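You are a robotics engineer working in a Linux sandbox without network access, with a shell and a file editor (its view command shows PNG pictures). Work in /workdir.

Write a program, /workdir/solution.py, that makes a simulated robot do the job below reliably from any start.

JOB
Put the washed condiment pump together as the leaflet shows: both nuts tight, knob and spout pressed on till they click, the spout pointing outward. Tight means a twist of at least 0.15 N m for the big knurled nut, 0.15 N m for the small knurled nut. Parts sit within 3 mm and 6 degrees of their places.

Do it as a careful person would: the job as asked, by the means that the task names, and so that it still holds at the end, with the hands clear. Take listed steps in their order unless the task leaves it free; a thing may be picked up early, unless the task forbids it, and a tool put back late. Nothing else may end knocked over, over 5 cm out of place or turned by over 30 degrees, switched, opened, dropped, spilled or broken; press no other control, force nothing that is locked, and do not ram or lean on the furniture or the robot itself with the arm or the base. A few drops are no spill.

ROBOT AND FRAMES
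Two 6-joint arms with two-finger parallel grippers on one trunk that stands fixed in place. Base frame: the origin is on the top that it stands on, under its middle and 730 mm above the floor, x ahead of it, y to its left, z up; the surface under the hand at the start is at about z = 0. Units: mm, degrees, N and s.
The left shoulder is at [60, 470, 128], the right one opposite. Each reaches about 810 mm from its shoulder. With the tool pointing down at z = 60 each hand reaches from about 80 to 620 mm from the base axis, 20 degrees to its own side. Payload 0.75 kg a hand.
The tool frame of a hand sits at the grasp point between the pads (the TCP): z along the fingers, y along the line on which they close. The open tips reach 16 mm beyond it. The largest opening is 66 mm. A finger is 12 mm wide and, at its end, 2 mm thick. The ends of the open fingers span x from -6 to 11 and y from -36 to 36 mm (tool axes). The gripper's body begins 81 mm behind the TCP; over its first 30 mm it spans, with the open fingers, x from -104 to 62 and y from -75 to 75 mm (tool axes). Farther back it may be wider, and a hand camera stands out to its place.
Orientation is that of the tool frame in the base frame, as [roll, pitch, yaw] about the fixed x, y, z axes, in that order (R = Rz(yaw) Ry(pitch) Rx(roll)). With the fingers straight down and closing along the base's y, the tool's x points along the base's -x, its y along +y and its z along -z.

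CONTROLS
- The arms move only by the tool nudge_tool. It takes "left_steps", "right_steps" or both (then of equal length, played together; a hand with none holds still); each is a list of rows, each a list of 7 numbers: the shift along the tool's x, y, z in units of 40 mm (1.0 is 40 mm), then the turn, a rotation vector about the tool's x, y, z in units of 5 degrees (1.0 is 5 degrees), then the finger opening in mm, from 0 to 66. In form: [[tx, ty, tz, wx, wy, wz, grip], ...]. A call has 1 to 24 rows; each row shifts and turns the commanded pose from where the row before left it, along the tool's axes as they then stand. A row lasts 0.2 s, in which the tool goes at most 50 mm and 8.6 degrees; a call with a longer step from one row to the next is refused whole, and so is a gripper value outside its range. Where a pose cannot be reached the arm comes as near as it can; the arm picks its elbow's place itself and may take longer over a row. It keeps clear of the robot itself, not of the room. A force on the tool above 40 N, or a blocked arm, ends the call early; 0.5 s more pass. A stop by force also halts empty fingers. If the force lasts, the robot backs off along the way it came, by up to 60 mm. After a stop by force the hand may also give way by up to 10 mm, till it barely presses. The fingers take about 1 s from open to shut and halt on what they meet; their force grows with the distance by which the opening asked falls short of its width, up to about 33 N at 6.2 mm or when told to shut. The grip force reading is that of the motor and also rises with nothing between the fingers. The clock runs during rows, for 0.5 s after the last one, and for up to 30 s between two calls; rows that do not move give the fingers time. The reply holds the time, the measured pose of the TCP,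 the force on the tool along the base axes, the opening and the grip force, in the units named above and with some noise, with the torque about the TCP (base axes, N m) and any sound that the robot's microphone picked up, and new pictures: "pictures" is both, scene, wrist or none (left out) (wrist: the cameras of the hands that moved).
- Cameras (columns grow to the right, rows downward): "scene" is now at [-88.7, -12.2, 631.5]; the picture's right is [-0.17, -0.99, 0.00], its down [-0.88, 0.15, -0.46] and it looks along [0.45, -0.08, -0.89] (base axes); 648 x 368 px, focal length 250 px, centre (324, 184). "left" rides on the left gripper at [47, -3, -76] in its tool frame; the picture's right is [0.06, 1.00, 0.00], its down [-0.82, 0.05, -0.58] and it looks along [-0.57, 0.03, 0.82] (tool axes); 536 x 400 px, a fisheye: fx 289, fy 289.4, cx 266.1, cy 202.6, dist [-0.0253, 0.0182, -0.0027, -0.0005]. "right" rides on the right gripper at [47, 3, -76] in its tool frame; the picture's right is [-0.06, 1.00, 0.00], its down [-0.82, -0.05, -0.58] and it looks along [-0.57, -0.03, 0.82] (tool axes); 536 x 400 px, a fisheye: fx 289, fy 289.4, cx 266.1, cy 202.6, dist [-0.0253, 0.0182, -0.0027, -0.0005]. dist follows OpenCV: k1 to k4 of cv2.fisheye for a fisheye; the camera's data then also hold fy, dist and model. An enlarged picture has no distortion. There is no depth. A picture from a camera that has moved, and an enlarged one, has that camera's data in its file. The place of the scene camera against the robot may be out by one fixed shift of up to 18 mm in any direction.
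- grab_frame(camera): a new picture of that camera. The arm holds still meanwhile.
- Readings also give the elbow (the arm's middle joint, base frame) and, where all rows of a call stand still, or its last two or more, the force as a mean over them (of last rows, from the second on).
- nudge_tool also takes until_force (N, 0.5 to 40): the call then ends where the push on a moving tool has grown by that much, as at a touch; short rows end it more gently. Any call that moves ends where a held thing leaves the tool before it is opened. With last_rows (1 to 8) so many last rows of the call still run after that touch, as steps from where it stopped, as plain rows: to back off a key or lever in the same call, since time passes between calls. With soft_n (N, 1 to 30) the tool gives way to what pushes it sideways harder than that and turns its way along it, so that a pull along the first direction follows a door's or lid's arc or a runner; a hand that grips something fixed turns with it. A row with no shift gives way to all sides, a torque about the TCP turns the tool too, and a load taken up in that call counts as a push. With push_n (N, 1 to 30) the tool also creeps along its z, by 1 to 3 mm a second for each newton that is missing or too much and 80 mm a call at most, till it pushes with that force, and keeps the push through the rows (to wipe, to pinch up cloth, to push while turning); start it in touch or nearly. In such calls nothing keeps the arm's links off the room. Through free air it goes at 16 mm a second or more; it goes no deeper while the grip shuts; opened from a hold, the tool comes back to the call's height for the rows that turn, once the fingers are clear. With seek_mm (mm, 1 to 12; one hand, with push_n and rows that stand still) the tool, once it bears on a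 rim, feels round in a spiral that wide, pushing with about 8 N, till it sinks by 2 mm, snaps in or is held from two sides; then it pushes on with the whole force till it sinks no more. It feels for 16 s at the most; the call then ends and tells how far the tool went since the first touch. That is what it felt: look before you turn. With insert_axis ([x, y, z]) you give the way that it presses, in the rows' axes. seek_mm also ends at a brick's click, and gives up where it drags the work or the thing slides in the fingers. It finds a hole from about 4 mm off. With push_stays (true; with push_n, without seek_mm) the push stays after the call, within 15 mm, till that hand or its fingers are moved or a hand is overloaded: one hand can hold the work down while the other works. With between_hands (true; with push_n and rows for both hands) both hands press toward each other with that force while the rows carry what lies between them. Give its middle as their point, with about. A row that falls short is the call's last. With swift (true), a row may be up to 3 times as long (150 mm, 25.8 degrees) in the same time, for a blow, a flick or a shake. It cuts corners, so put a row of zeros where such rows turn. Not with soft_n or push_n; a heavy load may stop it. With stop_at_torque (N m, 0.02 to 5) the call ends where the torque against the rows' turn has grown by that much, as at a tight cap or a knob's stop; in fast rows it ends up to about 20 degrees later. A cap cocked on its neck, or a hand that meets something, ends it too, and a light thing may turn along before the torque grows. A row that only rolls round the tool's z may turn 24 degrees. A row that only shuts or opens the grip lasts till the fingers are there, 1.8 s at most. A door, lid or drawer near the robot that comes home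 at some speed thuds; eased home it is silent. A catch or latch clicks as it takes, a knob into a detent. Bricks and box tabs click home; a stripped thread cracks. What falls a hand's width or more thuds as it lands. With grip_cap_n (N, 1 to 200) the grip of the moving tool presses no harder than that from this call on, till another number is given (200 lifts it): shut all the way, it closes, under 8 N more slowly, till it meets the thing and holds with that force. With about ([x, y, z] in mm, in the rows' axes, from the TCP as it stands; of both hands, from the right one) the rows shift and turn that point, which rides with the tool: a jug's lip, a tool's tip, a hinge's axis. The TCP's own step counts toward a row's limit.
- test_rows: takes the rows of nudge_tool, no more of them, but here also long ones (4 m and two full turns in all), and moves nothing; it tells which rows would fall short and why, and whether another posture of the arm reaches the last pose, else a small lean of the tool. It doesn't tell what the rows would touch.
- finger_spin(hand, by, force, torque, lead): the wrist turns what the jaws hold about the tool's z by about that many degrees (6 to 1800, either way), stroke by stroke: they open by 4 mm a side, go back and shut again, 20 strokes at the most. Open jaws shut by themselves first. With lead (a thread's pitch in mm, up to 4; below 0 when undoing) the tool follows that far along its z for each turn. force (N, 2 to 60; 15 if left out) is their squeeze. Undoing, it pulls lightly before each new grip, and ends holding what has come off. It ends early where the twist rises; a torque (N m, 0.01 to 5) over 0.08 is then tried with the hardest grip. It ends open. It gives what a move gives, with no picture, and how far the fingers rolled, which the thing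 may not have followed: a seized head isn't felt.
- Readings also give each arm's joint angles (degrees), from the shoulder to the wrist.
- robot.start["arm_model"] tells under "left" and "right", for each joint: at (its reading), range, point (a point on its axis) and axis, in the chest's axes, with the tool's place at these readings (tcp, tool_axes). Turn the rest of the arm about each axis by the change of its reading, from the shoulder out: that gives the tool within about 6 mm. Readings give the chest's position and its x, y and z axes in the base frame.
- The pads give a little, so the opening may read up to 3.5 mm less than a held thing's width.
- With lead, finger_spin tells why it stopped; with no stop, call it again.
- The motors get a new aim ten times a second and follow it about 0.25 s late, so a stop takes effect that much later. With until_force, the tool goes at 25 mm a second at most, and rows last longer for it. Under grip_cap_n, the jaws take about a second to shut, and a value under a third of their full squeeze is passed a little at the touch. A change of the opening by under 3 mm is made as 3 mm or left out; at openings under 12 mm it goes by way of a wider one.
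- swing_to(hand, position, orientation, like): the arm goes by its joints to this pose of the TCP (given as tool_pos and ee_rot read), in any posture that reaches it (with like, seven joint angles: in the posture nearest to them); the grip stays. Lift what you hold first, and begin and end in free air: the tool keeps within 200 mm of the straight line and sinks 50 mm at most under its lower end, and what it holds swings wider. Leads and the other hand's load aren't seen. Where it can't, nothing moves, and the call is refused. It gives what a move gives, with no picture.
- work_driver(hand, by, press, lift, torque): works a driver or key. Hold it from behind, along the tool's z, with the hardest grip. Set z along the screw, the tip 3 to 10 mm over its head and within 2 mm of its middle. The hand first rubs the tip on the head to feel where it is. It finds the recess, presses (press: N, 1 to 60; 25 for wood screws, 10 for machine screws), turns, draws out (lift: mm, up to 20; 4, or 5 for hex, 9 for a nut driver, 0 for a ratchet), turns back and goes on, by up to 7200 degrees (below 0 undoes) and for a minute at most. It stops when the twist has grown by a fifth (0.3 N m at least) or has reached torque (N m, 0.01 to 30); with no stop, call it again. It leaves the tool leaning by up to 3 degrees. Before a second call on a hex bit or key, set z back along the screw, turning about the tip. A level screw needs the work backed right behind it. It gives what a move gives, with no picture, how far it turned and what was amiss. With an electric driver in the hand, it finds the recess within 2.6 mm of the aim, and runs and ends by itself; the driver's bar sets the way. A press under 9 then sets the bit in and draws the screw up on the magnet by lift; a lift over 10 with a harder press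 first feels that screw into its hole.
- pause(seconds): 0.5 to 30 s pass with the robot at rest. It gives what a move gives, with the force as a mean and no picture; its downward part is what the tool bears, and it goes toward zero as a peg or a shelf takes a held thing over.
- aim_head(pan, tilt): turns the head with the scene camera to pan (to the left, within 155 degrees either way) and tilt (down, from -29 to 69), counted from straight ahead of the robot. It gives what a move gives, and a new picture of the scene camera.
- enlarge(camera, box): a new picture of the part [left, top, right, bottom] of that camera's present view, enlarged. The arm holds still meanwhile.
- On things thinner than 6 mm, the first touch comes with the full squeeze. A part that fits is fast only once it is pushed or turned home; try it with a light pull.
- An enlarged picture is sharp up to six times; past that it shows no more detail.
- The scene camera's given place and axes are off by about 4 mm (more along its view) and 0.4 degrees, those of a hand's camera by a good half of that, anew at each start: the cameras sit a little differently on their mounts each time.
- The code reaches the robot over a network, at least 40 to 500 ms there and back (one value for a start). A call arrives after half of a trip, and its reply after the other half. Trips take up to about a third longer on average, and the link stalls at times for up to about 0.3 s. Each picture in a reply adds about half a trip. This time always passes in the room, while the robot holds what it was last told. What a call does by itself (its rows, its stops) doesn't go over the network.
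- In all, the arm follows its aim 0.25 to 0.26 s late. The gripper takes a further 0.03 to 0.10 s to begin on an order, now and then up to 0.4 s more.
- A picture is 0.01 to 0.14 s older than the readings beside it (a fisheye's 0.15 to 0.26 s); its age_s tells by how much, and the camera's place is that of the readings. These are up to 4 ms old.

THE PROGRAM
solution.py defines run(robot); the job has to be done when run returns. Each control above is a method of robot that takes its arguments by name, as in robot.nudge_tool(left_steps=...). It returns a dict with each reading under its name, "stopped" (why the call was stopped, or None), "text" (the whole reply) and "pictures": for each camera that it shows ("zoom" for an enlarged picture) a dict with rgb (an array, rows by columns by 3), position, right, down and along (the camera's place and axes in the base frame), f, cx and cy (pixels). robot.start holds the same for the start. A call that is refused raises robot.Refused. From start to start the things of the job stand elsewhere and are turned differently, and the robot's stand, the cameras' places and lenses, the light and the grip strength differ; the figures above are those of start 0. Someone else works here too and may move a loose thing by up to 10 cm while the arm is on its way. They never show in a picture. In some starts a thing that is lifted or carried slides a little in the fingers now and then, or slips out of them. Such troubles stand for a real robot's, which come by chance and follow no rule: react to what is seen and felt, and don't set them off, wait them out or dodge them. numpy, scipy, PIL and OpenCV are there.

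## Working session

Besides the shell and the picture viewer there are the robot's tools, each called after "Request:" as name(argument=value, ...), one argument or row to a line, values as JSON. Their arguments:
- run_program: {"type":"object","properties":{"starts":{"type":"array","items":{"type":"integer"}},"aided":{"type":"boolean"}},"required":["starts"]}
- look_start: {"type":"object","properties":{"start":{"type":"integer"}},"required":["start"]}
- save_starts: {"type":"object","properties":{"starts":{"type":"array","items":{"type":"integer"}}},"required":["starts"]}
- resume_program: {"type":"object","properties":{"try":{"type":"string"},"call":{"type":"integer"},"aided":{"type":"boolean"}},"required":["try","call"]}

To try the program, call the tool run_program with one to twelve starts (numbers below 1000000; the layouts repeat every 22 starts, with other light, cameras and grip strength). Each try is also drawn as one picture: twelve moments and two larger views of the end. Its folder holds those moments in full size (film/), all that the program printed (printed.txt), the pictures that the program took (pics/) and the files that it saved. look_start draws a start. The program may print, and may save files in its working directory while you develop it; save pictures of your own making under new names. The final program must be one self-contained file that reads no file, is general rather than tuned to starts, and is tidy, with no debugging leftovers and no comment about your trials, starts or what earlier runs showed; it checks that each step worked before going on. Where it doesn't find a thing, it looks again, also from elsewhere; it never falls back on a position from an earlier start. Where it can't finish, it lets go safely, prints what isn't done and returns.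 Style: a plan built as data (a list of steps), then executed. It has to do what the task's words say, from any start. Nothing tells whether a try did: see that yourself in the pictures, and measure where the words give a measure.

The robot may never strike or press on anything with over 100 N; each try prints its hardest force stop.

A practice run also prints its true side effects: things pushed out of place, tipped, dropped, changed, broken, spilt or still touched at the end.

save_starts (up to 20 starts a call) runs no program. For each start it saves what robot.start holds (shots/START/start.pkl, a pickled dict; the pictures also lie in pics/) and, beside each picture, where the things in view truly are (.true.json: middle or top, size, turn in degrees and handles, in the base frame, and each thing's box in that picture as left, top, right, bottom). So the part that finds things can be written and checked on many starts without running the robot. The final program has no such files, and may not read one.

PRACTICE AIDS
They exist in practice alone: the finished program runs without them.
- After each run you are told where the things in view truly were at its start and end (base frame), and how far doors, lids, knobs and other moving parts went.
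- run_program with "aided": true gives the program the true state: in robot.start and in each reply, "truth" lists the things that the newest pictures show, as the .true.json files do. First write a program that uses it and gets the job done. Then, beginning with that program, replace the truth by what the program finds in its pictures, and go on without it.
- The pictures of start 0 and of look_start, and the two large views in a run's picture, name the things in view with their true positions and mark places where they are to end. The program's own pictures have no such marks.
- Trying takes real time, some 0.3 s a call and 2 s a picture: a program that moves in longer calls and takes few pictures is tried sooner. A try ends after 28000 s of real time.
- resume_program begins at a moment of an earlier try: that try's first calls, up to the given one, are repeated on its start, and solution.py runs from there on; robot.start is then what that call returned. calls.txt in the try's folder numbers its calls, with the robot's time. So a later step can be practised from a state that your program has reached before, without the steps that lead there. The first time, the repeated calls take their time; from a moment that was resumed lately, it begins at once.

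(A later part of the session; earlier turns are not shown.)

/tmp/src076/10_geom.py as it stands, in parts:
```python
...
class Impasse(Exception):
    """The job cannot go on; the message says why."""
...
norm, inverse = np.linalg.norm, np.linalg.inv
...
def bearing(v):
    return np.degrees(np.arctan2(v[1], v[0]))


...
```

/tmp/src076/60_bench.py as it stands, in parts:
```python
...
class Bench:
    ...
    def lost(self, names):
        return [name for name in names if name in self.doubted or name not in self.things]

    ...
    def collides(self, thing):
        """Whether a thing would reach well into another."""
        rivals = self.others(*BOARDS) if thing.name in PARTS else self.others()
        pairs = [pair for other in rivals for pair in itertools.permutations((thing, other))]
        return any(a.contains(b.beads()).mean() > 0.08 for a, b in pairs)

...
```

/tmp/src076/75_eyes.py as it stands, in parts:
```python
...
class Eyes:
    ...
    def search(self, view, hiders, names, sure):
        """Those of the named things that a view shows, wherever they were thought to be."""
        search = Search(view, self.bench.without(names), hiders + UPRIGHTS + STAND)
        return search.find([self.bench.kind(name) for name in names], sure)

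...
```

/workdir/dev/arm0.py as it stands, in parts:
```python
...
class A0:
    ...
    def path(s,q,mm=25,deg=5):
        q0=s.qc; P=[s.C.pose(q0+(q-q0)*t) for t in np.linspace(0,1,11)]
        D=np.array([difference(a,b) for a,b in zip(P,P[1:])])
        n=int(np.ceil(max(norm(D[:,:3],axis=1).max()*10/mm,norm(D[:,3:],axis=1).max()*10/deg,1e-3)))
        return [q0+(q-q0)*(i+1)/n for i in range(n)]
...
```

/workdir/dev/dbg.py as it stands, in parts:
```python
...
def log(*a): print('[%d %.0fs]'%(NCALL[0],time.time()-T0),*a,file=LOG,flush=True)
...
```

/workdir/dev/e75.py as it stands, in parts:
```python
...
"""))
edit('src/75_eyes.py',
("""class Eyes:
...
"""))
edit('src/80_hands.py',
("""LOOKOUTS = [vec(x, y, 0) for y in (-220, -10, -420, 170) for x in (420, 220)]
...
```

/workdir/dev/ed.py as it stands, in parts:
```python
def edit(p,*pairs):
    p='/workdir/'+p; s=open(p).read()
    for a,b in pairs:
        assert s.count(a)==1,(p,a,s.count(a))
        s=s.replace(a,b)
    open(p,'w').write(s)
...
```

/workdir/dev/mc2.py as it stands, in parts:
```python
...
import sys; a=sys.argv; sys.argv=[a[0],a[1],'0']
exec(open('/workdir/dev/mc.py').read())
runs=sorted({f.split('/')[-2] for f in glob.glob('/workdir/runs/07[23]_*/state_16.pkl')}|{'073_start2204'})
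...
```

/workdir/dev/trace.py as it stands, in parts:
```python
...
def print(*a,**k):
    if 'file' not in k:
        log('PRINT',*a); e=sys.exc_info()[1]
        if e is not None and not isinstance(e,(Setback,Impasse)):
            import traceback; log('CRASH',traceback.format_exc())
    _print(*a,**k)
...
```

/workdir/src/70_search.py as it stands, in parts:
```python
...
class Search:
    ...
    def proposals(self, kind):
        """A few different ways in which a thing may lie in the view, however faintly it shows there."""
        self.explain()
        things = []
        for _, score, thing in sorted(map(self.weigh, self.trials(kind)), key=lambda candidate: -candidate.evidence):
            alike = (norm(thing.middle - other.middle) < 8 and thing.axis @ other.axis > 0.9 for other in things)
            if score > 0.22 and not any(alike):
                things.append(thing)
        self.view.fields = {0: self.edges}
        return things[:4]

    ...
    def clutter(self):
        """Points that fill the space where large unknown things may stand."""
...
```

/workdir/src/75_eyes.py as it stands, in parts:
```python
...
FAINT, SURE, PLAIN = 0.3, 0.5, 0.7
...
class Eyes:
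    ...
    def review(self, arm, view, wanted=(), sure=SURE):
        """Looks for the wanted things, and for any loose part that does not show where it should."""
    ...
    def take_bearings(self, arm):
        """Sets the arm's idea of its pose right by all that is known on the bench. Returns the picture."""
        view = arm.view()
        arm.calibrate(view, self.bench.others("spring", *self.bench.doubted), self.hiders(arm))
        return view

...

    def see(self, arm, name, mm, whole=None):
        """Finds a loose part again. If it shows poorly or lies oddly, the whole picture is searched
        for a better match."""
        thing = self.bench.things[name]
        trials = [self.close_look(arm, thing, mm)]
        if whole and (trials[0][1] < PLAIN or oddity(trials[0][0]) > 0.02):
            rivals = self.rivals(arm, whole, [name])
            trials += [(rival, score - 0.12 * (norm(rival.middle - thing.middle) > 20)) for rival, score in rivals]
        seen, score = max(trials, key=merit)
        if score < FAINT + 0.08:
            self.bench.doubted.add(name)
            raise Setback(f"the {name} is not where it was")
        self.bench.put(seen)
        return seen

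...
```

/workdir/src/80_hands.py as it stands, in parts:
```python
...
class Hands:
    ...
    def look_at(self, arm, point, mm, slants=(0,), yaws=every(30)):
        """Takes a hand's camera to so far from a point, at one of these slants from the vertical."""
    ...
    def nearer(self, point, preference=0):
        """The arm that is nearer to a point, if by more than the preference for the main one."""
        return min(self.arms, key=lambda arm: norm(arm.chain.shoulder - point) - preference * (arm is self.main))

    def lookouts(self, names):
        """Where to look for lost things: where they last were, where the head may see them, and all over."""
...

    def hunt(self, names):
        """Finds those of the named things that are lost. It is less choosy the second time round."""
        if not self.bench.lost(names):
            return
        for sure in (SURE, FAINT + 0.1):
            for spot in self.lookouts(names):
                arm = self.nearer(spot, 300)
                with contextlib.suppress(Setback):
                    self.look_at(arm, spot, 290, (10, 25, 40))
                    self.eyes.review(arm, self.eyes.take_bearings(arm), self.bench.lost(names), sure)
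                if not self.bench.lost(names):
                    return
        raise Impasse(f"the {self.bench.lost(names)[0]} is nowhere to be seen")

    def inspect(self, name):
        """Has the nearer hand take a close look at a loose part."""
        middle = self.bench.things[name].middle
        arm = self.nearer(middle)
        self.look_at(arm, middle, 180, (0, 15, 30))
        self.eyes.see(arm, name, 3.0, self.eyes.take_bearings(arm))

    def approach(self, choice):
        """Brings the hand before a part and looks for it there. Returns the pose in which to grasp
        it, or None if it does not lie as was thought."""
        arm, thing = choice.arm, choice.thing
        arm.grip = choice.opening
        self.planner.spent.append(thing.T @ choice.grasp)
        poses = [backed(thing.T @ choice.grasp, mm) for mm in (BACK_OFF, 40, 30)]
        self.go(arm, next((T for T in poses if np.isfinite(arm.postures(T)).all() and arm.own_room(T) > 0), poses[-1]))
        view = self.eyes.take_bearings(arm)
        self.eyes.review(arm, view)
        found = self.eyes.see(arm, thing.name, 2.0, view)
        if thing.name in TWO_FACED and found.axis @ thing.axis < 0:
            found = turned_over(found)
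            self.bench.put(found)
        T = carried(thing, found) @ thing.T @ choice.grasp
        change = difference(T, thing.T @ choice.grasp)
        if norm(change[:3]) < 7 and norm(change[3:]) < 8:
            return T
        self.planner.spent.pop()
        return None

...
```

Request:
run_program(
  starts=[3306,3319,3301,3310,3313],
)

```text
start 3306: the program ran to its end; ended at 322 s after 175 calls; force stops 0; side effects: none; picture: runs/077_start3306/film.png
truly, at the start (base frame, mm): pump body middle [297.0, -144.0, 64.0], turned -32.0 degrees; inlet ball middle [476.0, 141.0, 10.0], turned 178.0 degrees; outlet ball middle [176.0, 45.0, 7.0], turned 77.0 degrees; spring middle [413.0, 199.0, 29.0], turned 106.0 degrees; plunger middle [264.0, 141.0, 49.0], turned -150.0 degrees; cover plate middle [438.0, -405.0, 24.0], turned -92.0 degrees; portion collar middle [312.0, -261.0, 8.0], turned -109.0 degrees; portion collar middle [224.0, -257.0, 8.0], turned 37.0 degrees; big knurled nut middle [124.0, -161.0, 11.0], turned -44.0 degrees; small knurled nut middle [461.0, -161.0, 7.0], turned 41.0 degrees; plunger knob middle [473.0, -243.0, 13.0], turned -2.0 degrees; pump spout middle [156.0, -35.0, 17.0], turned -74.0 degrees; peg board middle [344.0, 35.0, 16.0], turned -90.0 degrees; divider middle [334.0, 215.0, 36.0], turned -90.0 degrees; divider middle [334.0, 248.0, 36.0], turned -90.0 degrees; divider middle [334.0, 281.0, 36.0], turned -90.0 degrees
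truly, at the end (base frame, mm): pump body middle [297.0, -144.0, 64.0], turned -32.0 degrees; inlet ball middle [476.0, 141.0, 10.0], turned 178.0 degrees; spring middle [413.0, 199.0, 29.0], turned 106.0 degrees; plunger middle [264.0, 141.0, 49.0], turned -150.0 degrees; cover plate middle [438.0, -405.0, 24.0], turned -92.0 degrees; portion collar middle [312.0, -261.0, 8.0], turned -109.0 degrees; portion collar middle [224.0, -257.0, 8.0], turned 37.0 degrees; big knurled nut middle [124.0, -161.0, 11.0], turned -44.0 degrees; small knurled nut middle [461.0, -161.0, 7.0], turned 41.0 degrees; plunger knob middle [473.0, -243.0, 13.0], turned -2.0 degrees; pump spout middle [156.0, -35.0, 17.0], turned -74.0 degrees; divider middle [334.0, 380.0, 36.0], turned -90.0 degrees; label dispenser middle [304.0, 540.0, 35.0], turned -90.0 degrees; divider middle [334.0, 347.0, 36.0], turned -90.0 degrees; drying board middle [364.0, -403.0, 10.0], turned -92.0 degrees; divider middle [334.0, 314.0, 36.0], turned -90.0 degrees

start 3319: the program ran to its end; ended at 366 s after 214 calls; force stops 0; side effects: none; picture: runs/077_start3319/film.png
truly, at the start (base frame, mm): pump body middle [338.0, -192.0, 64.0], turned -88.0 degrees; inlet ball middle [364.0, -21.0, 18.0], turned 71.0 degrees; outlet ball middle [410.0, -132.0, 7.0], turned 92.0 degrees; spring middle [442.0, 66.0, 37.0], turned -131.0 degrees; plunger middle [213.0, -89.0, 49.0], turned 124.0 degrees; cover plate middle [418.0, -385.0, 24.0], turned -90.0 degrees; portion collar middle [215.0, -151.0, 8.0], turned 116.0 degrees; portion collar middle [410.0, -199.0, 8.0], turned 57.0 degrees; big knurled nut middle [136.0, -198.0, 11.0], turned -175.0 degrees; small knurled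 nut middle [424.0, -500.0, 7.0], turned -46.0 degrees; plunger knob middle [251.0, -225.0, 13.0], turned 96.0 degrees; pump spout middle [258.0, 86.0, 18.0], turned 144.0 degrees; divider middle [334.0, 379.0, 36.0], turned -90.0 degrees; dispenser lid middle [439.0, 540.0, 18.0], turned -90.0 degrees; drying board middle [344.0, -385.0, 10.0], turned -90.0 degrees; divider middle [334.0, 346.0, 36.0], turned -90.0 degrees
truly, at the end (base frame, mm): pump body middle [338.0, -192.0, 64.0], turned -88.0 degrees; inlet ball middle [364.0, -21.0, 18.0], turned 71.0 degrees; outlet ball middle [410.0, -132.0, 7.0], turned 92.0 degrees; spring middle [442.0, 66.0, 37.0], turned -131.0 degrees; plunger middle [213.0, -89.0, 49.0], turned 124.0 degrees; cover plate middle [418.0, -385.0, 24.0], turned -90.0 degrees; portion collar middle [215.0, -151.0, 8.0], turned 116.0 degrees; portion collar middle [410.0, -199.0, 8.0], turned 57.0 degrees; big knurled nut middle [136.0, -198.0, 11.0], turned -175.0 degrees; small knurled nut middle [424.0, -500.0, 7.0], turned -46.0 degrees; plunger knob middle [251.0, -225.0, 13.0], turned 96.0 degrees; pump spout middle [258.0, 86.0, 18.0], turned 144.0 degrees; divider middle [334.0, 379.0, 36.0], turned -90.0 degrees; label dispenser middle [304.0, 540.0, 35.0], turned -90.0 degrees; divider middle [334.0, 346.0, 36.0], turned -90.0 degrees; divider middle [334.0, 313.0, 36.0], turned -90.0 degrees

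start 3301: the program ran to its end; ended at 289 s after 231 calls; force stops 0; side effects: none; picture: runs/077_start3301/film.png
truly, at the start (base frame, mm): pump body middle [254.0, -155.0, 64.0], turned -93.0 degrees; inlet ball middle [49.0, -101.0, 10.0], turned -164.0 degrees; outlet ball middle [309.0, -61.0, 7.0], turned -172.0 degrees; spring middle [258.0, -260.0, 29.0], turned -168.0 degrees; plunger middle [202.0, -26.0, 57.0], turned -40.0 degrees; cover plate middle [390.0, -392.0, 24.0], turned -91.0 degrees; portion collar middle [389.0, -261.0, 8.0], turned -141.0 degrees; portion collar middle [328.0, -221.0, 8.0], turned 82.0 degrees; big knurled nut middle [215.0, -498.0, 16.0], turned 178.0 degrees; small knurled nut middle [125.0, -242.0, 7.0], turned 138.0 degrees; plunger knob middle [361.0, -165.0, 13.0], turned -177.0 degrees; pump spout middle [460.0, 120.0, 17.0], turned 157.0 degrees; dispenser lid middle [389.0, 540.0, 18.0], turned -90.0 degrees; leaflet middle [558.0, 540.0, 133.0], turned -90.0 degrees; divider middle [284.0, 379.0, 36.0], turned -90.0 degrees; drying board middle [316.0, -391.0, 10.0], turned -91.0 degrees
truly, at the end (base frame, mm): pump body middle [254.0, -155.0, 64.0], turned -93.0 degrees; inlet ball middle [49.0, -101.0, 10.0], turned -164.0 degrees; outlet ball middle [309.0, -61.0, 7.0], turned -172.0 degrees; spring middle [258.0, -260.0, 29.0], turned -168.0 degrees; plunger middle [202.0, -26.0, 57.0], turned -40.0 degrees; cover plate middle [390.0, -392.0, 24.0], turned -91.0 degrees; portion collar middle [389.0, -261.0, 8.0], turned -141.0 degrees; portion collar middle [328.0, -221.0, 8.0], turned 82.0 degrees; big knurled nut middle [215.0, -498.0, 16.0], turned 178.0 degrees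; small knurled nut middle [125.0, -242.0, 7.0], turned 138.0 degrees; plunger knob middle [361.0, -165.0, 13.0], turned -177.0 degrees; pump spout middle [460.0, 120.0, 17.0], turned 157.0 degrees; divider middle [284.0, 379.0, 36.0], turned -90.0 degrees; divider middle [284.0, 346.0, 36.0], turned -90.0 degrees; dispenser lid middle [389.0, 540.0, 18.0], turned -90.0 degrees; label dispenser middle [254.0, 540.0, 35.0], turned -90.0 degrees

start 3310: the program ran to its end; ended at 255 s after 180 calls; force stops 0; side effects: none; picture: runs/077_start3310/film.png
truly, at the start (base frame, mm): pump body middle [337.0, -157.0, 64.0], turned 119.0 degrees; inlet ball middle [445.0, 25.0, 18.0], turned -23.0 degrees; outlet ball middle [260.0, 152.0, 7.0], turned -19.0 degrees; spring middle [177.0, 22.0, 29.0], turned -121.0 degrees; plunger middle [569.0, 108.0, 49.0], turned -55.0 degrees; cover plate middle [423.0, -385.0, 24.0], turned -89.0 degrees; portion collar middle [355.0, -490.0, 12.0], turned 120.0 degrees; portion collar middle [526.0, -412.0, 8.0], turned -63.0 degrees; big knurled nut middle [209.0, -137.0, 11.0], turned 145.0 degrees; small knurled nut middle [338.0, -404.0, 15.0], turned -24.0 degrees; plunger knob middle [169.0, -311.0, 13.0], turned -174.0 degrees; pump spout middle [501.0, 156.0, 11.0], turned 118.0 degrees; divider middle [334.0, 380.0, 36.0], turned -90.0 degrees; dispenser lid middle [439.0, 540.0, 18.0], turned -90.0 degrees; divider middle [334.0, 347.0, 36.0], turned -90.0 degrees; leaflet middle [607.0, 540.0, 133.0], turned -90.0 degrees
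truly, at the end (base frame, mm): pump body middle [337.0, -157.0, 64.0], turned 119.0 degrees; inlet ball middle [445.0, 25.0, 18.0], turned -23.0 degrees; outlet ball middle [260.0, 152.0, 7.0], turned -19.0 degrees; spring middle [177.0, 22.0, 29.0], turned -121.0 degrees; plunger middle [569.0, 108.0, 49.0], turned -55.0 degrees; cover plate middle [423.0, -385.0, 24.0], turned -89.0 degrees; portion collar middle [355.0, -490.0, 12.0], turned 120.0 degrees; portion collar middle [526.0, -412.0, 8.0], turned -63.0 degrees; big knurled nut middle [209.0, -137.0, 11.0], turned 145.0 degrees; small knurled nut middle [338.0, -404.0, 15.0], turned -24.0 degrees; plunger knob middle [169.0, -311.0, 13.0], turned -174.0 degrees; pump spout middle [501.0, 156.0, 11.0], turned 118.0 degrees; divider middle [334.0, 380.0, 36.0], turned -90.0 degrees; label dispenser middle [304.0, 540.0, 35.0], turned -90.0 degrees; divider middle [334.0, 347.0, 36.0], turned -90.0 degrees; drying board middle [349.0, -386.0, 10.0], turned -89.0 degrees

start 3313: the program ran to its end; ended at 336 s after 180 calls; force stops 0; side effects: none; picture: runs/077_start3313/film.png
truly, at the start (base frame, mm): pump body middle [319.0, -139.0, 64.0], turned 148.0 degrees; inlet ball middle [481.0, 119.0, 10.0], turned -115.0 degrees; outlet ball middle [440.0, 196.0, 7.0], turned -51.0 degrees; spring middle [193.0, -12.0, 14.0], turned 89.0 degrees; plunger middle [447.0, -107.0, 49.0], turned 18.0 degrees; cover plate middle [418.0, -385.0, 24.0], turned -90.0 degrees; portion collar middle [453.0, -243.0, 8.0], turned -144.0 degrees; portion collar middle [245.0, -488.0, 12.0], turned 9.0 degrees; big knurled nut middle [156.0, -327.0, 11.0], turned -52.0 degrees; small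 knurled nut middle [177.0, -244.0, 7.0], turned 147.0 degrees; plunger knob middle [255.0, -368.0, 21.0], turned 86.0 degrees; pump spout middle [174.0, 95.0, 17.0], turned -160.0 degrees; divider middle [334.0, 379.0, 36.0], turned -90.0 degrees; dispenser lid middle [439.0, 540.0, 18.0], turned -90.0 degrees; drying board middle [344.0, -385.0, 10.0], turned -90.0 degrees; divider middle [334.0, 346.0, 36.0], turned -90.0 degrees
truly, at the end (base frame, mm): pump body middle [319.0, -139.0, 64.0], turned 148.0 degrees; inlet ball middle [481.0, 119.0, 10.0], turned -115.0 degrees; outlet ball middle [440.0, 196.0, 7.0], turned -51.0 degrees; spring middle [193.0, -12.0, 14.0], turned 89.0 degrees; plunger middle [447.0, -107.0, 49.0], turned 18.0 degrees; cover plate middle [418.0, -385.0, 24.0], turned -90.0 degrees; portion collar middle [453.0, -243.0, 8.0], turned -144.0 degrees; portion collar middle [245.0, -488.0, 12.0], turned 9.0 degrees; big knurled nut middle [156.0, -327.0, 11.0], turned -52.0 degrees; small knurled nut middle [177.0, -244.0, 7.0], turned 147.0 degrees; plunger knob middle [255.0, -368.0, 21.0], turned 86.0 degrees; pump spout middle [174.0, 95.0, 17.0], turned -160.0 degrees; divider middle [334.0, 379.0, 36.0], turned -90.0 degrees; label dispenser middle [304.0, 540.0, 35.0], turned -90.0 degrees; divider middle [334.0, 346.0, 36.0], turned -90.0 degrees; drying board middle [344.0, -385.0, 10.0], turned -90.0 degrees
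```

```bash
cd /workdir; cat > dev/rv.py <<'E'
import sys,re,collections,glob
import numpy as np
R=collections.defaultdict(lambda:([],[],[])); P=[]
for f in glob.glob(f'/workdir/runs/{sys.argv[1]}_*/log.txt'):
    pic=None
    for l in open(f):
        m=re.search(r'RIVAL ([a-z ]+) (-?\d\.\d\d) dist (\d+) ang (\d+) range (\d+) (.*)',l)
        if not m: continue
        s,d,a=float(m[2]),int(m[3]),int(m[4])
        if 'ball' in m[1]: a=0
        if m[1] in('small nut','first collar','spring','cover plate'): a=min(a,180-a)
        k=0 if d<10 and a<20 else 1 if d<25 else 2
        R[m[1]][k].append(s)
        if (k==2 and s>.38) or (k==1 and s>.45) or (k==0 and s<.5): P.append((k,f.split('/')[-2][-4:],l.strip()))
for n,v in R.items(): print(n,*['%s n%d %s |'%(t,len(x),np.percentile(x,q).round(2) if x else '') for t,x,q in zip(('real','mislaid','phantom'),v,([0,10,50],[50,100],[50,90,100]))])
for p in sorted(P): print(*p)
E
python dev/rv.py 077; grep -h -E "REVIEW PUT|PRINT|CRASH" runs/077_*/log.txt; grep -h "FIND" runs/077_start3319/log.txt | cut -c1-420
```

```text
body real n28 [0.43 0.74 0.79] | mislaid n16 [0.4  0.52] | phantom n10 [0.26 0.4  0.56] |
cover plate real n32 [0.26 0.3  0.79] | mislaid n9 [0.3  0.47] | phantom n24 [0.35 0.45 0.54] |
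outlet ball real n11 [0.56 0.65 0.81] | mislaid n0  | phantom n1 [0.32 0.32 0.32] |
first collar real n12 [0.84 0.87 0.91] | mislaid n31 [0.31 0.73] | phantom n1 [0.35 0.35 0.35] |
knob real n12 [0.57 0.62 0.72] | mislaid n24 [0.63 0.77] | phantom n32 [0.32 0.43 0.55] |
inlet ball real n16 [0.59 0.68 0.78] | mislaid n0  | phantom n11 [0.38 0.42 0.52] |
big nut real n7 [0.71 0.75 0.84] | mislaid n10 [0.52 0.63] | phantom n75 [0.35 0.47 0.68] |
small nut real n9 [0.85 0.86 0.92] | mislaid n11 [0.62 0.69] | phantom n76 [0.35 0.57 0.91] |
spout real n15 [0.48 0.61 0.74] | mislaid n15 [0.54 0.72] | phantom n101 [0.28 0.42 0.62] |
spring real n17 [0.54 0.55 0.61] | mislaid n7 [0.49 0.61] | phantom n34 [0.2  0.29 0.47] |
plunger real n14 [0.72 0.76 0.84] | mislaid n0  | phantom n21 [0.3  0.38 0.45] |
0 3310 [110 365s] RIVAL cover plate 0.28 dist 6 ang 0 range 366 [ 428. -384.   27.] tilt 0
0 3313 [116 367s] RIVAL cover plate 0.28 dist 6 ang 0 range 362 [ 421. -385.   26.] tilt 0
0 3319 [147 458s] RIVAL cover plate 0.28 dist 7 ang 0 range 367 [ 423. -384.   27.] tilt 0
0 3319 [196 625s] RIVAL body 0.43 dist 3 ang 1 range 485 [ 339. -193.   62.] tilt 1
0 3319 [57 201s] RIVAL cover plate 0.26 dist 8 ang 0 range 299 [ 425. -383.   25.] tilt 0
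0 3319 [66 230s] RIVAL spout 0.48 dist 3 ang 1 range 443 [255.  87.  20.] tilt 93
1 3301 [125 370s] RIVAL first collar 0.65 dist 8 ang 113 range 336 [ 387. -254.   14.] tilt 113
1 3301 [128 381s] RIVAL knob 0.63 dist 5 ang 66 range 395 [ 361. -161.   16.] tilt 66
1 3301 [128 381s] RIVAL knob 0.64 dist 5 ang 65 range 396 [ 356. -161.   15.] tilt 65
1 3301 [154 452s] RIVAL big nut 0.53 dist 5 ang 22 range 292 [ 216. -500.   11.] tilt 14
1 3301 [158 461s] RIVAL small nut 0.69 dist 11 ang 107 range 352 [ 122. -237.   16.] tilt 107
1 3301 [207 617s] RIVAL body 0.50 dist 11 ang 0 range 431 [ 264. -154.   64.] tilt 0
1 3301 [215 633s] RIVAL knob 0.61 dist 13 ang 62 range 477 [ 358. -152.   19.] tilt 62
1 3301 [215 633s] RIVAL knob 0.61 dist 9 ang 115 range 489 [ 361. -167.   21.] tilt 115
1 3301 [52 185s] RIVAL knob 0.69 dist 5 ang 39 range 283 [ 363. -162.   14.] tilt 39
1 3301 [52 185s] RIVAL knob 0.71 dist 6 ang 55 range 283 [ 361. -160.   15.] tilt 55
1 3301 [66 222s] RIVAL first collar 0.66 dist 8 ang 110 range 342 [ 393. -259.   13.] tilt 110
1 3301 [69 229s] RIVAL knob 0.62 dist 13 ang 55 range 325 [ 352. -166.   24.] tilt 55
1 3301 [69 229s] RIVAL knob 0.63 dist 6 ang 64 range 340 [ 363. -160.   15.] tilt 64
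1 3301 [78 251s] RIVAL spout 0.66 dist 12 ang 79 range 551 [462. 128.  11.] tilt 102
1 3301 [78 251s] RIVAL spout 0.66 dist 6 ang 78 range 544 [459. 123.  15.] tilt 103
1 3301 [78 251s] RIVAL spout 0.72 dist 1 ang 76 range 540 [456. 120.  17.] tilt 105
1 3301 [98 298s] RIVAL spout 0.71 dist 5 ang 81 range 384 [458. 120.  14.] tilt 101
1 3306 [113 379s] RIVAL knob 0.52 dist 4 ang 58 range 453 [ 474. -242.   16.] tilt 58
1 3306 [117 389s] RIVAL big nut 0.63 dist 0 ang 180 range 401 [ 123. -161.   11.] tilt 180
1 3306 [121 398s] RIVAL small nut 0.67 dist 12 ang 70 range 488 [ 463. -158.   18.] tilt 70
1 3306 [157 512s] RIVAL body 0.47 dist 15 ang 0 range 442 [ 286. -155.   64.] tilt 0
1 3306 [32 145s] RIVAL knob 0.66 dist 5 ang 65 range 297 [ 475. -240.   16.] tilt 65
1 3306 [32 145s] RIVAL knob 0.68 dist 4 ang 47 range 299 [ 476. -245.   15.] tilt 47
1 3306 [35 152s] RIVAL small nut 0.62 dist 9 ang 107 range 312 [ 462. -159.   15.] tilt 107
1 3306 [35 152s] RIVAL small nut 0.68 dist 8 ang 107 range 314 [ 463. -158.   14.] tilt 107
1 3306 [53 198s] RIVAL big nut 0.53 dist 0 ang 180 range 305 [ 123. -161.   11.] tilt 180
1 3306 [66 238s] RIVAL knob 0.56 dist 15 ang 48 range 253 [ 465. -236.   23.] tilt 48
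1 3306 [66 238s] RIVAL knob 0.67 dist 4 ang 59 range 266 [ 476. -244.   16.] tilt 59
1 3306 [69 244s] RIVAL small nut 0.63 dist 6 ang 115 range 252 [ 463. -162.   12.] tilt 115
1 3306 [81 288s] RIVAL spout 0.53 dist 11 ang 1 range 274 [164. -28.  18.] tilt 178
1 3306 [92 316s] RIVAL first collar 0.67 dist 10 ang 99 range 370 [ 220. -252.   15.] tilt 99
1 3310 [110 365s] RIVAL cover plate 0.47 dist 11 ang 0 range 364 [ 424. -395.   23.] tilt 0
1 3310 [114 371s] RIVAL first collar 0.56 dist 8 ang 79 range 441 [ 521. -412.   13.] tilt 79
1 3310 [114 371s] RIVAL first collar 0.61 dist 13 ang 76 range 452 [ 537. -410.   15.] tilt 76
1 3310 [118 385s] RIVAL knob 0.71 dist 4 ang 39 range 304 [ 167. -307.   15.] tilt 39
1 3310 [118 385s] RIVAL knob 0.72 dist 5 ang 41 range 303 [ 171. -308.   16.] tilt 41
1 3310 [126 399s] RIVAL small nut 0.59 dist 10 ang 117 range 311 [ 341. -403.   25.] tilt 117
1 3310 [28 146s] RIVAL body 0.50 dist 12 ang 0 range 237 [ 348. -153.   64.] tilt 0
1 3310 [35 161s] RIVAL first collar 0.52 dist 10 ang 82 range 345 [ 519. -409.   13.] tilt 82
1 3310 [35 161s] RIVAL first collar 0.63 dist 10 ang 90 range 358 [ 533. -417.   12.] tilt 90
1 3310 [49 199s] RIVAL big nut 0.50 dist 1 ang 180 range 305 [ 208. -136.   11.] tilt 180
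1 3310 [49 199s] RIVAL big nut 0.58 dist 8 ang 51 range 302 [ 208. -131.   17.] tilt 51
1 3310 [51 203s] RIVAL small nut 0.66 dist 9 ang 74 range 334 [ 339. -406.   24.] tilt 74
1 3310 [67 254s] RIVAL spring 0.52 dist 21 ang 94 range 329 [166.  30.  13.] tilt 94
1 3310 [91 313s] RIVAL first collar 0.68 dist 7 ang 122 range 312 [ 530. -410.   13.] tilt 122
1 3313 [122 385s] RIVAL knob 0.60 dist 5 ang 57 range 285 [ 257. -367.   24.] tilt 57
1 3313 [122 385s] RIVAL knob 0.69 dist 2 ang 37 range 287 [ 253. -364.   22.] tilt 37
1 3313 [126 393s] RIVAL big nut 0.52 dist 1 ang 180 range 301 [ 154. -326.   10.] tilt 180
1 3313 [169 548s] RIVAL first collar 0.50 dist 6 ang 114 range 586 [ 448. -237.    8.] tilt 114
1 3313 [43 164s] RIVAL first collar 0.73 dist 10 ang 85 range 379 [ 456. -243.   15.] tilt 85
1 3313 [58 206s] RIVAL spring 0.47 dist 11 ang 7 range 367 [202. -13.  18.] tilt 84
1 3313 [66 230s] RIVAL spout 0.65 dist 14 ang 61 range 357 [177.  86.  24.] tilt 119
1 3313 [66 230s] RIVAL spout 0.71 dist 4 ang 78 range 367 [173.  94.  19.] tilt 101
1 3313 [86 284s] RIVAL spout 0.68 dist 3 ang 101 range 339 [173.  96.  17.] tilt 78
1 3313 [90 296s] RIVAL spring 0.60 dist 13 ang 179 range 277 [205. -11.  14.] tilt 90
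1 3313 [90 296s] RIVAL spring 0.61 dist 12 ang 1 range 279 [204. -11.  12.] tilt 90
1 3313 [96 310s] RIVAL body 0.46 dist 14 ang 0 range 389 [ 327. -129.   63.] tilt 0
1 3319 [116 380s] RIVAL spring 0.49 dist 16 ang 80 range 391 [450.  75.  26.] tilt 80
1 3319 [128 408s] RIVAL knob 0.53 dist 7 ang 88 range 373 [ 246. -220.   18.] tilt 88
1 3319 [128 408s] RIVAL knob 0.59 dist 4 ang 62 range 372 [ 250. -222.   16.] tilt 62
1 3319 [155 478s] RIVAL big nut 0.61 dist 1 ang 180 range 375 [ 135. -197.   11.] tilt 180
1 3319 [204 643s] RIVAL knob 0.55 dist 7 ang 60 range 511 [ 248. -218.   15.] tilt 60
1 3319 [204 643s] RIVAL knob 0.58 dist 11 ang 84 range 507 [ 249. -216.   19.] tilt 84
1 3319 [53 193s] RIVAL body 0.52 dist 13 ang 0 range 234 [ 324. -189.   64.] tilt 0
1 3319 [57 201s] RIVAL cover plate 0.47 dist 23 ang 0 range 289 [ 417. -361.   24.] tilt 0
1 3319 [72 246s] RIVAL body 0.46 dist 11 ang 0 range 274 [ 326. -189.   64.] tilt 0
1 3319 [79 260s] RIVAL first collar 0.53 dist 1 ang 121 range 305 [ 214. -151.    9.] tilt 121
1 3319 [83 272s] RIVAL knob 0.67 dist 5 ang 54 range 284 [ 252. -222.   16.] tilt 54
1 3319 [83 272s] RIVAL knob 0.77 dist 4 ang 33 range 286 [ 253. -224.   14.] tilt 33
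1 3319 [98 307s] RIVAL spout 0.54 dist 19 ang 8 range 464 [263. 100.  13.] tilt 86
2 3301 [105 317s] RIVAL knob 0.44 dist 432 ang 0 range 584 [675. 130.  15.] tilt 0
2 3301 [109 326s] RIVAL big nut 0.45 dist 764 ang 80 range 569 [669. 117.  25.] tilt 90
2 3301 [109 326s] RIVAL big nut 0.47 dist 714 ang 89 range 428 [247. 216.  25.] tilt 88
2 3301 [109 326s] RIVAL big nut 0.60 dist 803 ang 12 range 607 [695. 146.  15.] tilt 1
2 3301 [112 332s] RIVAL small nut 0.43 dist 669 ang 90 range 587 [686. 122.  19.] tilt 90
2 3301 [112 332s] RIVAL small nut 0.43 dist 677 ang 60 range 595 [687. 134.  17.] tilt 60
2 3301 [114 337s] RIVAL plunger 0.45 dist 368 ang 94 range 534 [284. 330.  15.] tilt 94
2 3301 [118 351s] RIVAL spout 0.45 dist 240 ang 179 range 599 [696. 132.  19.] tilt 0
2 3301 [118 351s] RIVAL spout 0.52 dist 230 ang 101 range 592 [687. 127.  14.] tilt 77
2 3301 [132 389s] RIVAL big nut 0.41 dist 393 ang 88 range 348 [ 593. -393.   24.] tilt 100
2 3301 [136 395s] RIVAL small nut 0.46 dist 602 ang 90 range 391 [ 594. -619.   14.] tilt 90
2 3301 [136 395s] RIVAL small nut 0.47 dist 510 ang 80 range 364 [ 610. -395.   16.] tilt 80
2 3301 [154 452s] RIVAL big nut 0.40 dist 140 ang 68 range 334 [ 351. -529.   24.] tilt 81
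2 3301 [171 520s] RIVAL inlet ball 0.39 dist 420 ang 0 range 356 [232. 277.  10.] tilt 0
2 3301 [171 520s] RIVAL inlet ball 0.42 dist 459 ang 0 range 389 [232. 320.  10.] tilt 0
2 3301 [175 531s] RIVAL knob 0.55 dist 431 ang 107 range 415 [666. 137.  20.] tilt 107
2 3301 [183 553s] RIVAL small nut 0.40 dist 684 ang 0 range 442 [690. 142.   7.] tilt 0
2 3301 [183 553s] RIVAL small nut 0.41 dist 497 ang 88 range 290 [322. 214.  17.] tilt 88
2 3301 [184 557s] RIVAL plunger 0.41 dist 353 ang 86 range 374 [281. 315.  15.] tilt 86
2 3301 [188 574s] RIVAL spout 0.62 dist 45 ang 3 range 294 [500. 129.  17.] tilt 178
2 3301 [211 624s] RIVAL cover plate 0.43 dist 625 ang 0 range 305 [313. 230.   3.] tilt 0
2 3301 [211 624s] RIVAL cover plate 0.46 dist 625 ang 0 range 306 [313. 230.   2.] tilt 0
2 3301 [219 641s] RIVAL big nut 0.50 dist 728 ang 79 range 279 [293. 227.  24.] tilt 92
2 3301 [219 641s] RIVAL big nut 0.52 dist 728 ang 101 range 278 [293. 227.  25.] tilt 88
2 3301 [223 647s] RIVAL small nut 0.39 dist 486 ang 81 range 273 [244. 229.  16.] tilt 81
2 3301 [223 647s] RIVAL small nut 0.49 dist 517 ang 81 range 275 [244. 261.  18.] tilt 81
2 3301 [223 647s] RIVAL small nut 0.55 dist 470 ang 89 range 274 [254. 210.  16.] tilt 89
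2 3301 [230 662s] RIVAL spout 0.39 dist 196 ang 179 range 278 [281. 207.  19.] tilt 0
2 3301 [44 171s] RIVAL cover plate 0.42 dist 66 ang 0 range 261 [ 391. -324.   20.] tilt 0
2 3301 [78 251s] RIVAL spout 0.54 dist 207 ang 123 range 563 [274. 217.  10.] tilt 58
2 3301 [84 269s] RIVAL knob 0.44 dist 573 ang 61 range 634 [667. 319.  15.] tilt 61
2 3301 [92 283s] RIVAL small nut 0.39 dist 700 ang 0 range 549 [674. 192.   6.] tilt 0
2 3301 [92 283s] RIVAL small nut 0.49 dist 784 ang 0 range 640 [670. 320.   6.] tilt 0
2 3301 [98 298s] RIVAL spout 0.51 dist 259 ang 108 range 575 [698. 212.  17.] tilt 70
2 3306 [136 446s] RIVAL small nut 0.46 dist 440 ang 90 range 313 [298. 248.  17.] tilt 90
2 3306 [168 548s] RIVAL small nut 0.49 dist 404 ang 90 range 291 [302. 210.  16.] tilt 90
2 3306 [29 139s] RIVAL cover plate 0.40 dist 66 ang 0 range 278 [ 439. -339.   23.] tilt 0
2 3306 [59 219s] RIVAL spout 0.43 dist 450 ang 95 range 425 [ 514. -307.   16.] tilt 87
2 3306 [59 219s] RIVAL spout 0.44 dist 292 ang 79 range 563 [309. 212.   9.] tilt 99
2 3306 [76 273s] RIVAL big nut 0.40 dist 478 ang 90 range 476 [373. 246.  21.] tilt 90
2 3306 [76 273s] RIVAL big nut 0.43 dist 478 ang 90 range 476 [373. 246.  21.] tilt 90
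2 3306 [89 311s] RIVAL cover plate 0.51 dist 67 ang 0 range 293 [ 440. -338.   24.] tilt 0
2 3306 [96 328s] RIVAL big nut 0.39 dist 563 ang 78 range 383 [ 644. -374.   25.] tilt 78
2 3310 [104 350s] RIVAL spout 0.39 dist 683 ang 127 range 332 [ 549. -525.   11.] tilt 127
2 3310 [140 448s] RIVAL inlet ball 0.39 dist 292 ang 0 range 336 [296. 276.   9.] tilt 0
2 3310 [142 454s] RIVAL big nut 0.39 dist 376 ang 83 range 289 [302. 227.  25.] tilt 83
2 3310 [166 531s] RIVAL cover plate 0.39 dist 668 ang 3 range 316 [319. 276.   1.] tilt 3
2 3310 [166 531s] RIVAL cover plate 0.54 dist 617 ang 3 range 329 [364. 230.   2.] tilt 3
2 3310 [172 549s] RIVAL knob 0.42 dist 555 ang 99 range 284 [304. 228.  21.] tilt 99
2 3310 [173 553s] RIVAL big nut 0.43 dist 406 ang 92 range 283 [307. 257.  27.] tilt 92
2 3310 [175 559s] RIVAL small nut 0.56 dist 669 ang 80 range 312 [350. 265.  17.] tilt 80
2 3310 [175 559s] RIVAL small nut 0.69 dist 615 ang 91 range 292 [304. 210.  13.] tilt 91
2 3310 [179 574s] RIVAL spout 0.40 dist 223 ang 34 range 295 [302. 258.  13.] tilt 109
2 3310 [74 271s] RIVAL big nut 0.41 dist 416 ang 90 range 472 [373. 246.  21.] tilt 90
2 3310 [74 271s] RIVAL big nut 0.42 dist 363 ang 105 range 426 [293. 216.  24.] tilt 105
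2 3310 [74 271s] RIVAL big nut 0.44 dist 374 ang 75 range 435 [294. 227.  24.] tilt 75
2 3310 [76 276s] RIVAL small nut 0.48 dist 639 ang 77 range 442 [291. 233.  18.] tilt 77
2 3310 [80 286s] RIVAL spout 0.40 dist 209 ang 26 range 366 [482. -52.  20.] tilt 65
2 3310 [80 286s] RIVAL spout 0.42 dist 193 ang 42 range 377 [488. -36.  15.] tilt 65
2 3310 [80 286s] RIVAL spout 0.53 dist 159 ang 60 range 393 [492.  -2.  10.] tilt 57
2 3310 [96 327s] RIVAL big nut 0.40 dist 457 ang 106 range 282 [ 446. -527.   23.] tilt 106
2 3313 [107 335s] RIVAL small nut 0.50 dist 336 ang 94 range 237 [ 424. -465.   54.] tilt 94
2 3313 [107 335s] RIVAL small nut 0.52 dist 325 ang 97 range 231 [ 408. -465.   58.] tilt 97
2 3313 [147 453s] RIVAL small nut 0.42 dist 508 ang 90 range 311 [298. 249.  18.] tilt 90
2 3313 [173 557s] RIVAL big nut 0.62 dist 616 ang 99 range 300 [337. 263.  24.] tilt 99
2 3313 [178 574s] RIVAL spout 0.47 dist 235 ang 179 range 311 [353. 247.  19.] tilt 0
2 3313 [178 574s] RIVAL spout 0.47 dist 30 ang 4 range 298 [195.  79.  20.] tilt 177
2 3313 [47 175s] RIVAL big nut 0.40 dist 166 ang 96 range 286 [ 318. -298.   32.] tilt 96
2 3313 [47 175s] RIVAL big nut 0.41 dist 132 ang 84 range 274 [ 283. -298.   31.] tilt 84
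2 3313 [51 183s] RIVAL small nut 0.40 dist 223 ang 96 range 330 [ 392. -295.   25.] tilt 96
2 3313 [56 197s] RIVAL spout 0.42 dist 349 ang 111 range 466 [497. -29.  22.] tilt 69
2 3313 [76 260s] RIVAL big nut 0.39 dist 557 ang 75 range 428 [293. 214.  23.] tilt 75
2 3313 [76 260s] RIVAL big nut 0.46 dist 556 ang 104 range 425 [293. 213.  27.] tilt 104
2 3313 [76 260s] RIVAL big nut 0.47 dist 398 ang 87 range 302 [243.  62.  33.] tilt 87
2 3313 [80 269s] RIVAL small nut 0.51 dist 236 ang 87 range 272 [226. -13.  19.] tilt 87
2 3313 [86 284s] RIVAL spout 0.40 dist 343 ang 113 range 397 [501.   3.  20.] tilt 67
2 3319 [110 353s] RIVAL big nut 0.40 dist 409 ang 39 range 398 [336. 159.  20.] tilt 39
2 3319 [110 353s] RIVAL big nut 0.47 dist 438 ang 77 range 425 [294. 210.  26.] tilt 77
2 3319 [110 353s] RIVAL big nut 0.47 dist 439 ang 103 range 426 [294. 212.  26.] tilt 103
2 3319 [132 416s] RIVAL big nut 0.59 dist 534 ang 99 range 368 [ 630. -398.   25.] tilt 99
2 3319 [136 423s] RIVAL small nut 0.50 dist 501 ang 81 range 387 [ 649. -401.   17.] tilt 81
2 3319 [136 423s] RIVAL small nut 0.79 dist 577 ang 0 range 287 [ 421. -500.    7.] tilt 0
2 3319 [151 471s] RIVAL knob 0.43 dist 350 ang 115 range 301 [ 228. -574.   21.] tilt 115
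2 3319 [155 478s] RIVAL big nut 0.68 dist 506 ang 99 range 505 [ 601. -396.   24.] tilt 99
2 3319 [159 485s] RIVAL small nut 0.68 dist 496 ang 81 range 539 [ 637. -399.   17.] tilt 81
2 3319 [172 550s] RIVAL inlet ball 0.39 dist 306 ang 0 range 342 [296. 277.   9.] tilt 0
2 3319 [205 647s] RIVAL small nut 0.58 dist 264 ang 83 range 306 [327. 284.  19.] tilt 83
2 3319 [210 658s] RIVAL spout 0.39 dist 228 ang 91 range 311 [330. 300.  19.] tilt 0
2 3319 [210 658s] RIVAL spout 0.39 dist 49 ang 178 range 324 [295.  55.  20.] tilt 87
2 3319 [213 669s] RIVAL spring 0.40 dist 43 ang 95 range 423 [476.  49.  15.] tilt 94
2 3319 [213 669s] RIVAL spring 0.47 dist 45 ang 85 range 425 [476.  47.  14.] tilt 85
2 3319 [53 193s] RIVAL body 0.56 dist 36 ang 0 range 244 [ 306. -172.   64.] tilt 0
2 3319 [63 217s] RIVAL small nut 0.64 dist 191 ang 42 range 509 [334. 186.  20.] tilt 42
2 3319 [63 217s] RIVAL small nut 0.68 dist 195 ang 41 range 509 [329. 186.  21.] tilt 41
2 3319 [75 253s] RIVAL inlet ball 0.52 dist 484 ang 0 range 434 [ 426. -501.   10.] tilt 0
2 3319 [91 287s] RIVAL small nut 0.40 dist 186 ang 31 range 536 [330. 174.  14.] tilt 31
2 3319 [91 287s] RIVAL small nut 0.44 dist 203 ang 31 range 532 [311. 174.  14.] tilt 31
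2 3319 [91 287s] RIVAL small nut 0.66 dist 580 ang 99 range 432 [ 426. -504.   17.] tilt 99
2 3319 [91 287s] RIVAL small nut 0.91 dist 576 ang 0 range 433 [ 422. -500.    8.] tilt 0
[37 156s] REVIEW PUT second collar [ 327. -220.    7.] tilt 0 was None
[41 169s] REVIEW PUT spring [442.  66.  36.] tilt 0 was None
[47 180s] REVIEW PUT second collar [ 410. -198.    8.] tilt 0 was None
[14 13s] FIND ['first leaflet', 'second leaflet'] 0.22 1s -> first leaflet [ 582. -193.  131.] tilt 119 a0.61; second leaflet [590. 541. 131.] tilt 120 a0.60 d001_find.jpg
[14 30s] FIND ['peg board', 'drying board'] 0.35 7s -> peg board [336.  50.  16.] tilt 0 a0.57; drying board [ 344. -384.   10.] tilt 0 a0.46 d002_find.jpg
[14 38s] FIND ['body'] 0.35 4s -> body [ 337. -191.   64.] tilt 0 a0.65 d003_find.jpg
[14 64s] FIND 8 0.6 11s -> big nut [ 136. -198.   11.] tilt 0 a0.76; first collar [ 215. -151.    8.] tilt 0 a0.88; small nut [487.  73.   7.] tilt 0 a0.62; knob [ 250. -224.   13.] tilt 0 a0.69; inlet ball [364. -21.  18.] tilt 0 a0.79; outlet ball [ 409. -132.    7.] tilt 0 a0.67 
[14 97s] FIND 5 0.35 14s -> cover plate [ 417. -384.   24.] tilt 0 a0.58; plunger [213. -89.  49.] tilt 0 a0.62; spout [255.  84.  20.] tilt 91 a0.59 d004_find.jpg
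```

```bash
cd /workdir; cat > /tmp/e2.py <<'E'
import sys; sys.path.insert(0,'/workdir/dev')
from ed import edit
edit('src/70_search.py',
('''        """A few different ways in which a thing may lie in the view, however faintly it shows there."""''',
 '''        """A few places in the view where a thing may lie, however faintly it shows there."""'''),
('''            alike = (norm(thing.middle - other.middle) < 8 and thing.axis @ other.axis > 0.9 for other in things)
            if score > 0.22 and not any(alike):
''','''            if score > 0.22 and all(norm(thing.middle - other.middle) > thing.radius + 10 for other in things):
'''))
edit('src/60_bench.py',
('''        """Whether a thing would reach well into another."""
''','''        """Whether a thing would reach well into another, or into the clutter."""
        if norm(self.clutter - thing.middle, axis=1).min(initial=np.inf) < 15:
            return True
'''))
edit('src/75_eyes.py',
('''    def see(self, arm, name, mm, whole=None):''','''    def see(self, arm, name, mm, whole=None, sure=FAINT + 0.08):'''),
("        if score < FAINT + 0.08:\n","        if score < sure:\n"))
s=open('src/80_hands.py').read()
a=s.index('    def hunt(self'); b=s.index('    def approach')
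s=s[:a]+'''    def hunt(self, names):
        """Finds those of the named things that are lost. It is less choosy the second time round."""
        if not self.bench.lost(names):
            return
        for sure in (SURE, FAINT + 0.1):
            for spot in self.lookouts(names):
                with contextlib.suppress(Setback):
                    self.look_round(spot, self.bench.lost(names), sure)
                if not self.bench.lost(names):
                    return
        raise Impasse(f"the {self.bench.lost(names)[0]} is nowhere to be seen")

    def look_round(self, spot, names, sure):
        """Looks for lost things round a spot. A find counts only if it also shows from another side."""
        arm = self.nearer(spot, 300)
        self.look_at(arm, spot, 290, (10, 25, 40))
        view = self.eyes.take_bearings(arm)
        self.eyes.review(arm, view, names, sure)
        finds = [name for name in names if not self.bench.lost([name])]
        self.bench.doubted.update(finds)
        for name in finds:
            middle = self.bench.things[name].middle
            arm = self.nearer(middle, 200)
            with contextlib.suppress(Setback):
                self.look_at(arm, middle, 230, (20, 35), bearing(middle - view.eye) + np.arange(60, 301, 30))
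                self.eyes.see(arm, name, 3.0, self.eyes.take_bearings(arm), sure)

    def inspect(self, name):
        """Has the nearer hand take a close look at a loose part."""
        middle = self.bench.things[name].middle
        arm = self.nearer(middle)
        self.look_at(arm, middle, 180, (0, 15, 30))
        self.eyes.see(arm, name, 3.0, self.eyes.take_bearings(arm))

'''+s[b:]
open('src/80_hands.py','w').write(s)
E
python /tmp/e2.py; grep -n "def pointing" -A6 src/*.py; grep -n "def easiest" -A22 src/65_grasps.py; grep -n "class Thing" -A62 src/20_shapes.py
```

```text
src/40_chain.py:10:def pointing(yaw, tilt=0.0):
src/40_chain.py-11-    """The rotation of a tool that points down, tilted by so much toward the heading yaw."""
src/40_chain.py-12-    return turn(Z * yaw) @ turn(Y * -tilt) @ DOWN
src/40_chain.py-13-
src/40_chain.py-14-
src/40_chain.py-15-def hinge(axis, degrees):
src/40_chain.py-16-    c, s = np.cos(np.radians(degrees)), np.sin(np.radians(degrees))
231:    def easiest(self, arm, poses, spare, rise=0.0, fees=0.0):
232-        """Which of some poses the arm takes most easily, with so many mm to spare, and rises from."""
233-        beads, poses = self.bench.beads(), np.array(poses)
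234-        q = arm.postures(poses)
235-        costs = np.maximum(strain(q), strain(arm.postures(frame(rise * Z) @ poses))) + fees
236-        costs += np.nan_to_num(np.abs(q - arm.q).sum(-1)) / 100
237-        costs += cramp(np.array([hand_room(T, round(arm.grip), beads) for T in poses]) - spare)
238-        costs += cramp(arm.own_room(poses) / 4)
239-        if costs.min() == np.inf:
240-            raise Setback("the arm does not reach there")
241-        return np.argmin(costs)
242-
243-    def route(self, arm, goal):
244-        """Joint angles along a way to a posture that keeps the hand and its load clear of everything."""
245-        beads = self.bench.beads()
246-        tree = cKDTree(beads)
247-
248-        def room(q):
249-            T = arm.pose_at(q)
250-            rooms = [hand_room(T, round(arm.grip if arm.held is None else arm.width), beads),
251-                     floor_room(T, round(WIDEST), self.bench), forearm_room(arm, q, tree), arm.own_room(T) + 5]
252-            if arm.held is not None:
253-                load = arm.held.moved(T).beads()
240:class Thing:
241-    """Shapes at a pose in the base frame. doubt is the pose's covariance round its middle."""
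242-
243-    def __init__(self, name, shapes, T=None):
244-        self.name, self.shapes = name, shapes
245-        self.T = np.eye(4) if T is None else T
246-        self.doubt = np.zeros((6, 6))
247-        self.cloud = np.concatenate([shape.beads() for shape in shapes])
248-        self.centre = (self.cloud.min(0) + self.cloud.max(0)) / 2
249-        self.radius = norm(self.cloud - self.centre, axis=1).max()
250-
251-    @property
252-    def middle(self):
253-        return apply(self.T, self.centre)
254-
255-    @property
256-    def axis(self):
257-        return self.T[:3, 2]
258-
259-    def at(self, T):
260-        other = copy.copy(self)
261-        other.T = T
262-        return other
263-
264-    def named(self, name):
265-        other = copy.copy(self)
266-        other.name = name
267-        return other
268-
269-    def moved(self, move):
270-        return self.at(move @ self.T)
271-
272-    def beads(self):
273-        return apply(self.T, self.cloud)
274-
275-    def edges(self, eye, step):
276-        eye = apply(inverse(self.T), eye)
277-        pieces = [shape.edges(eye, step) for shape in self.shapes]
278-        points, tangents = joined(pieces)
279-        if len(pieces) > 1:
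280-            owner = np.repeat(np.arange(len(pieces)), [len(piece[0]) for piece in pieces])
281-            hidden = np.any([shape.hides(points, eye) & (owner != i) for i, shape in enumerate(self.shapes)], axis=0)
282-            points, tangents = points[~hidden], tangents[~hidden]
283-        return apply(self.T, points), tangents @ self.T[:3, :3].T
284-
285-    def hides(self, points, eye, grow=0.0):
286-        hidden = norm(np.cross(self.middle - eye, unit(points - eye)), axis=1) < self.radius + grow + 2
287-        if hidden.any():
288-            back = inverse(self.T)
289-            points, eye = apply(back, points[hidden]), apply(back, eye if eye.ndim == 1 else eye[hidden])
290-            hidden[hidden] = np.any([shape.hides(points, eye, grow) for shape in self.shapes], axis=0)
291-        return hidden
292-
293-    def contains(self, points):
294-        back = inverse(self.T)
295-        points = apply(back, points)
296-        return np.any([shape.hides(points, points + 0.01, -1.0) for shape in self.shapes], axis=0)
```

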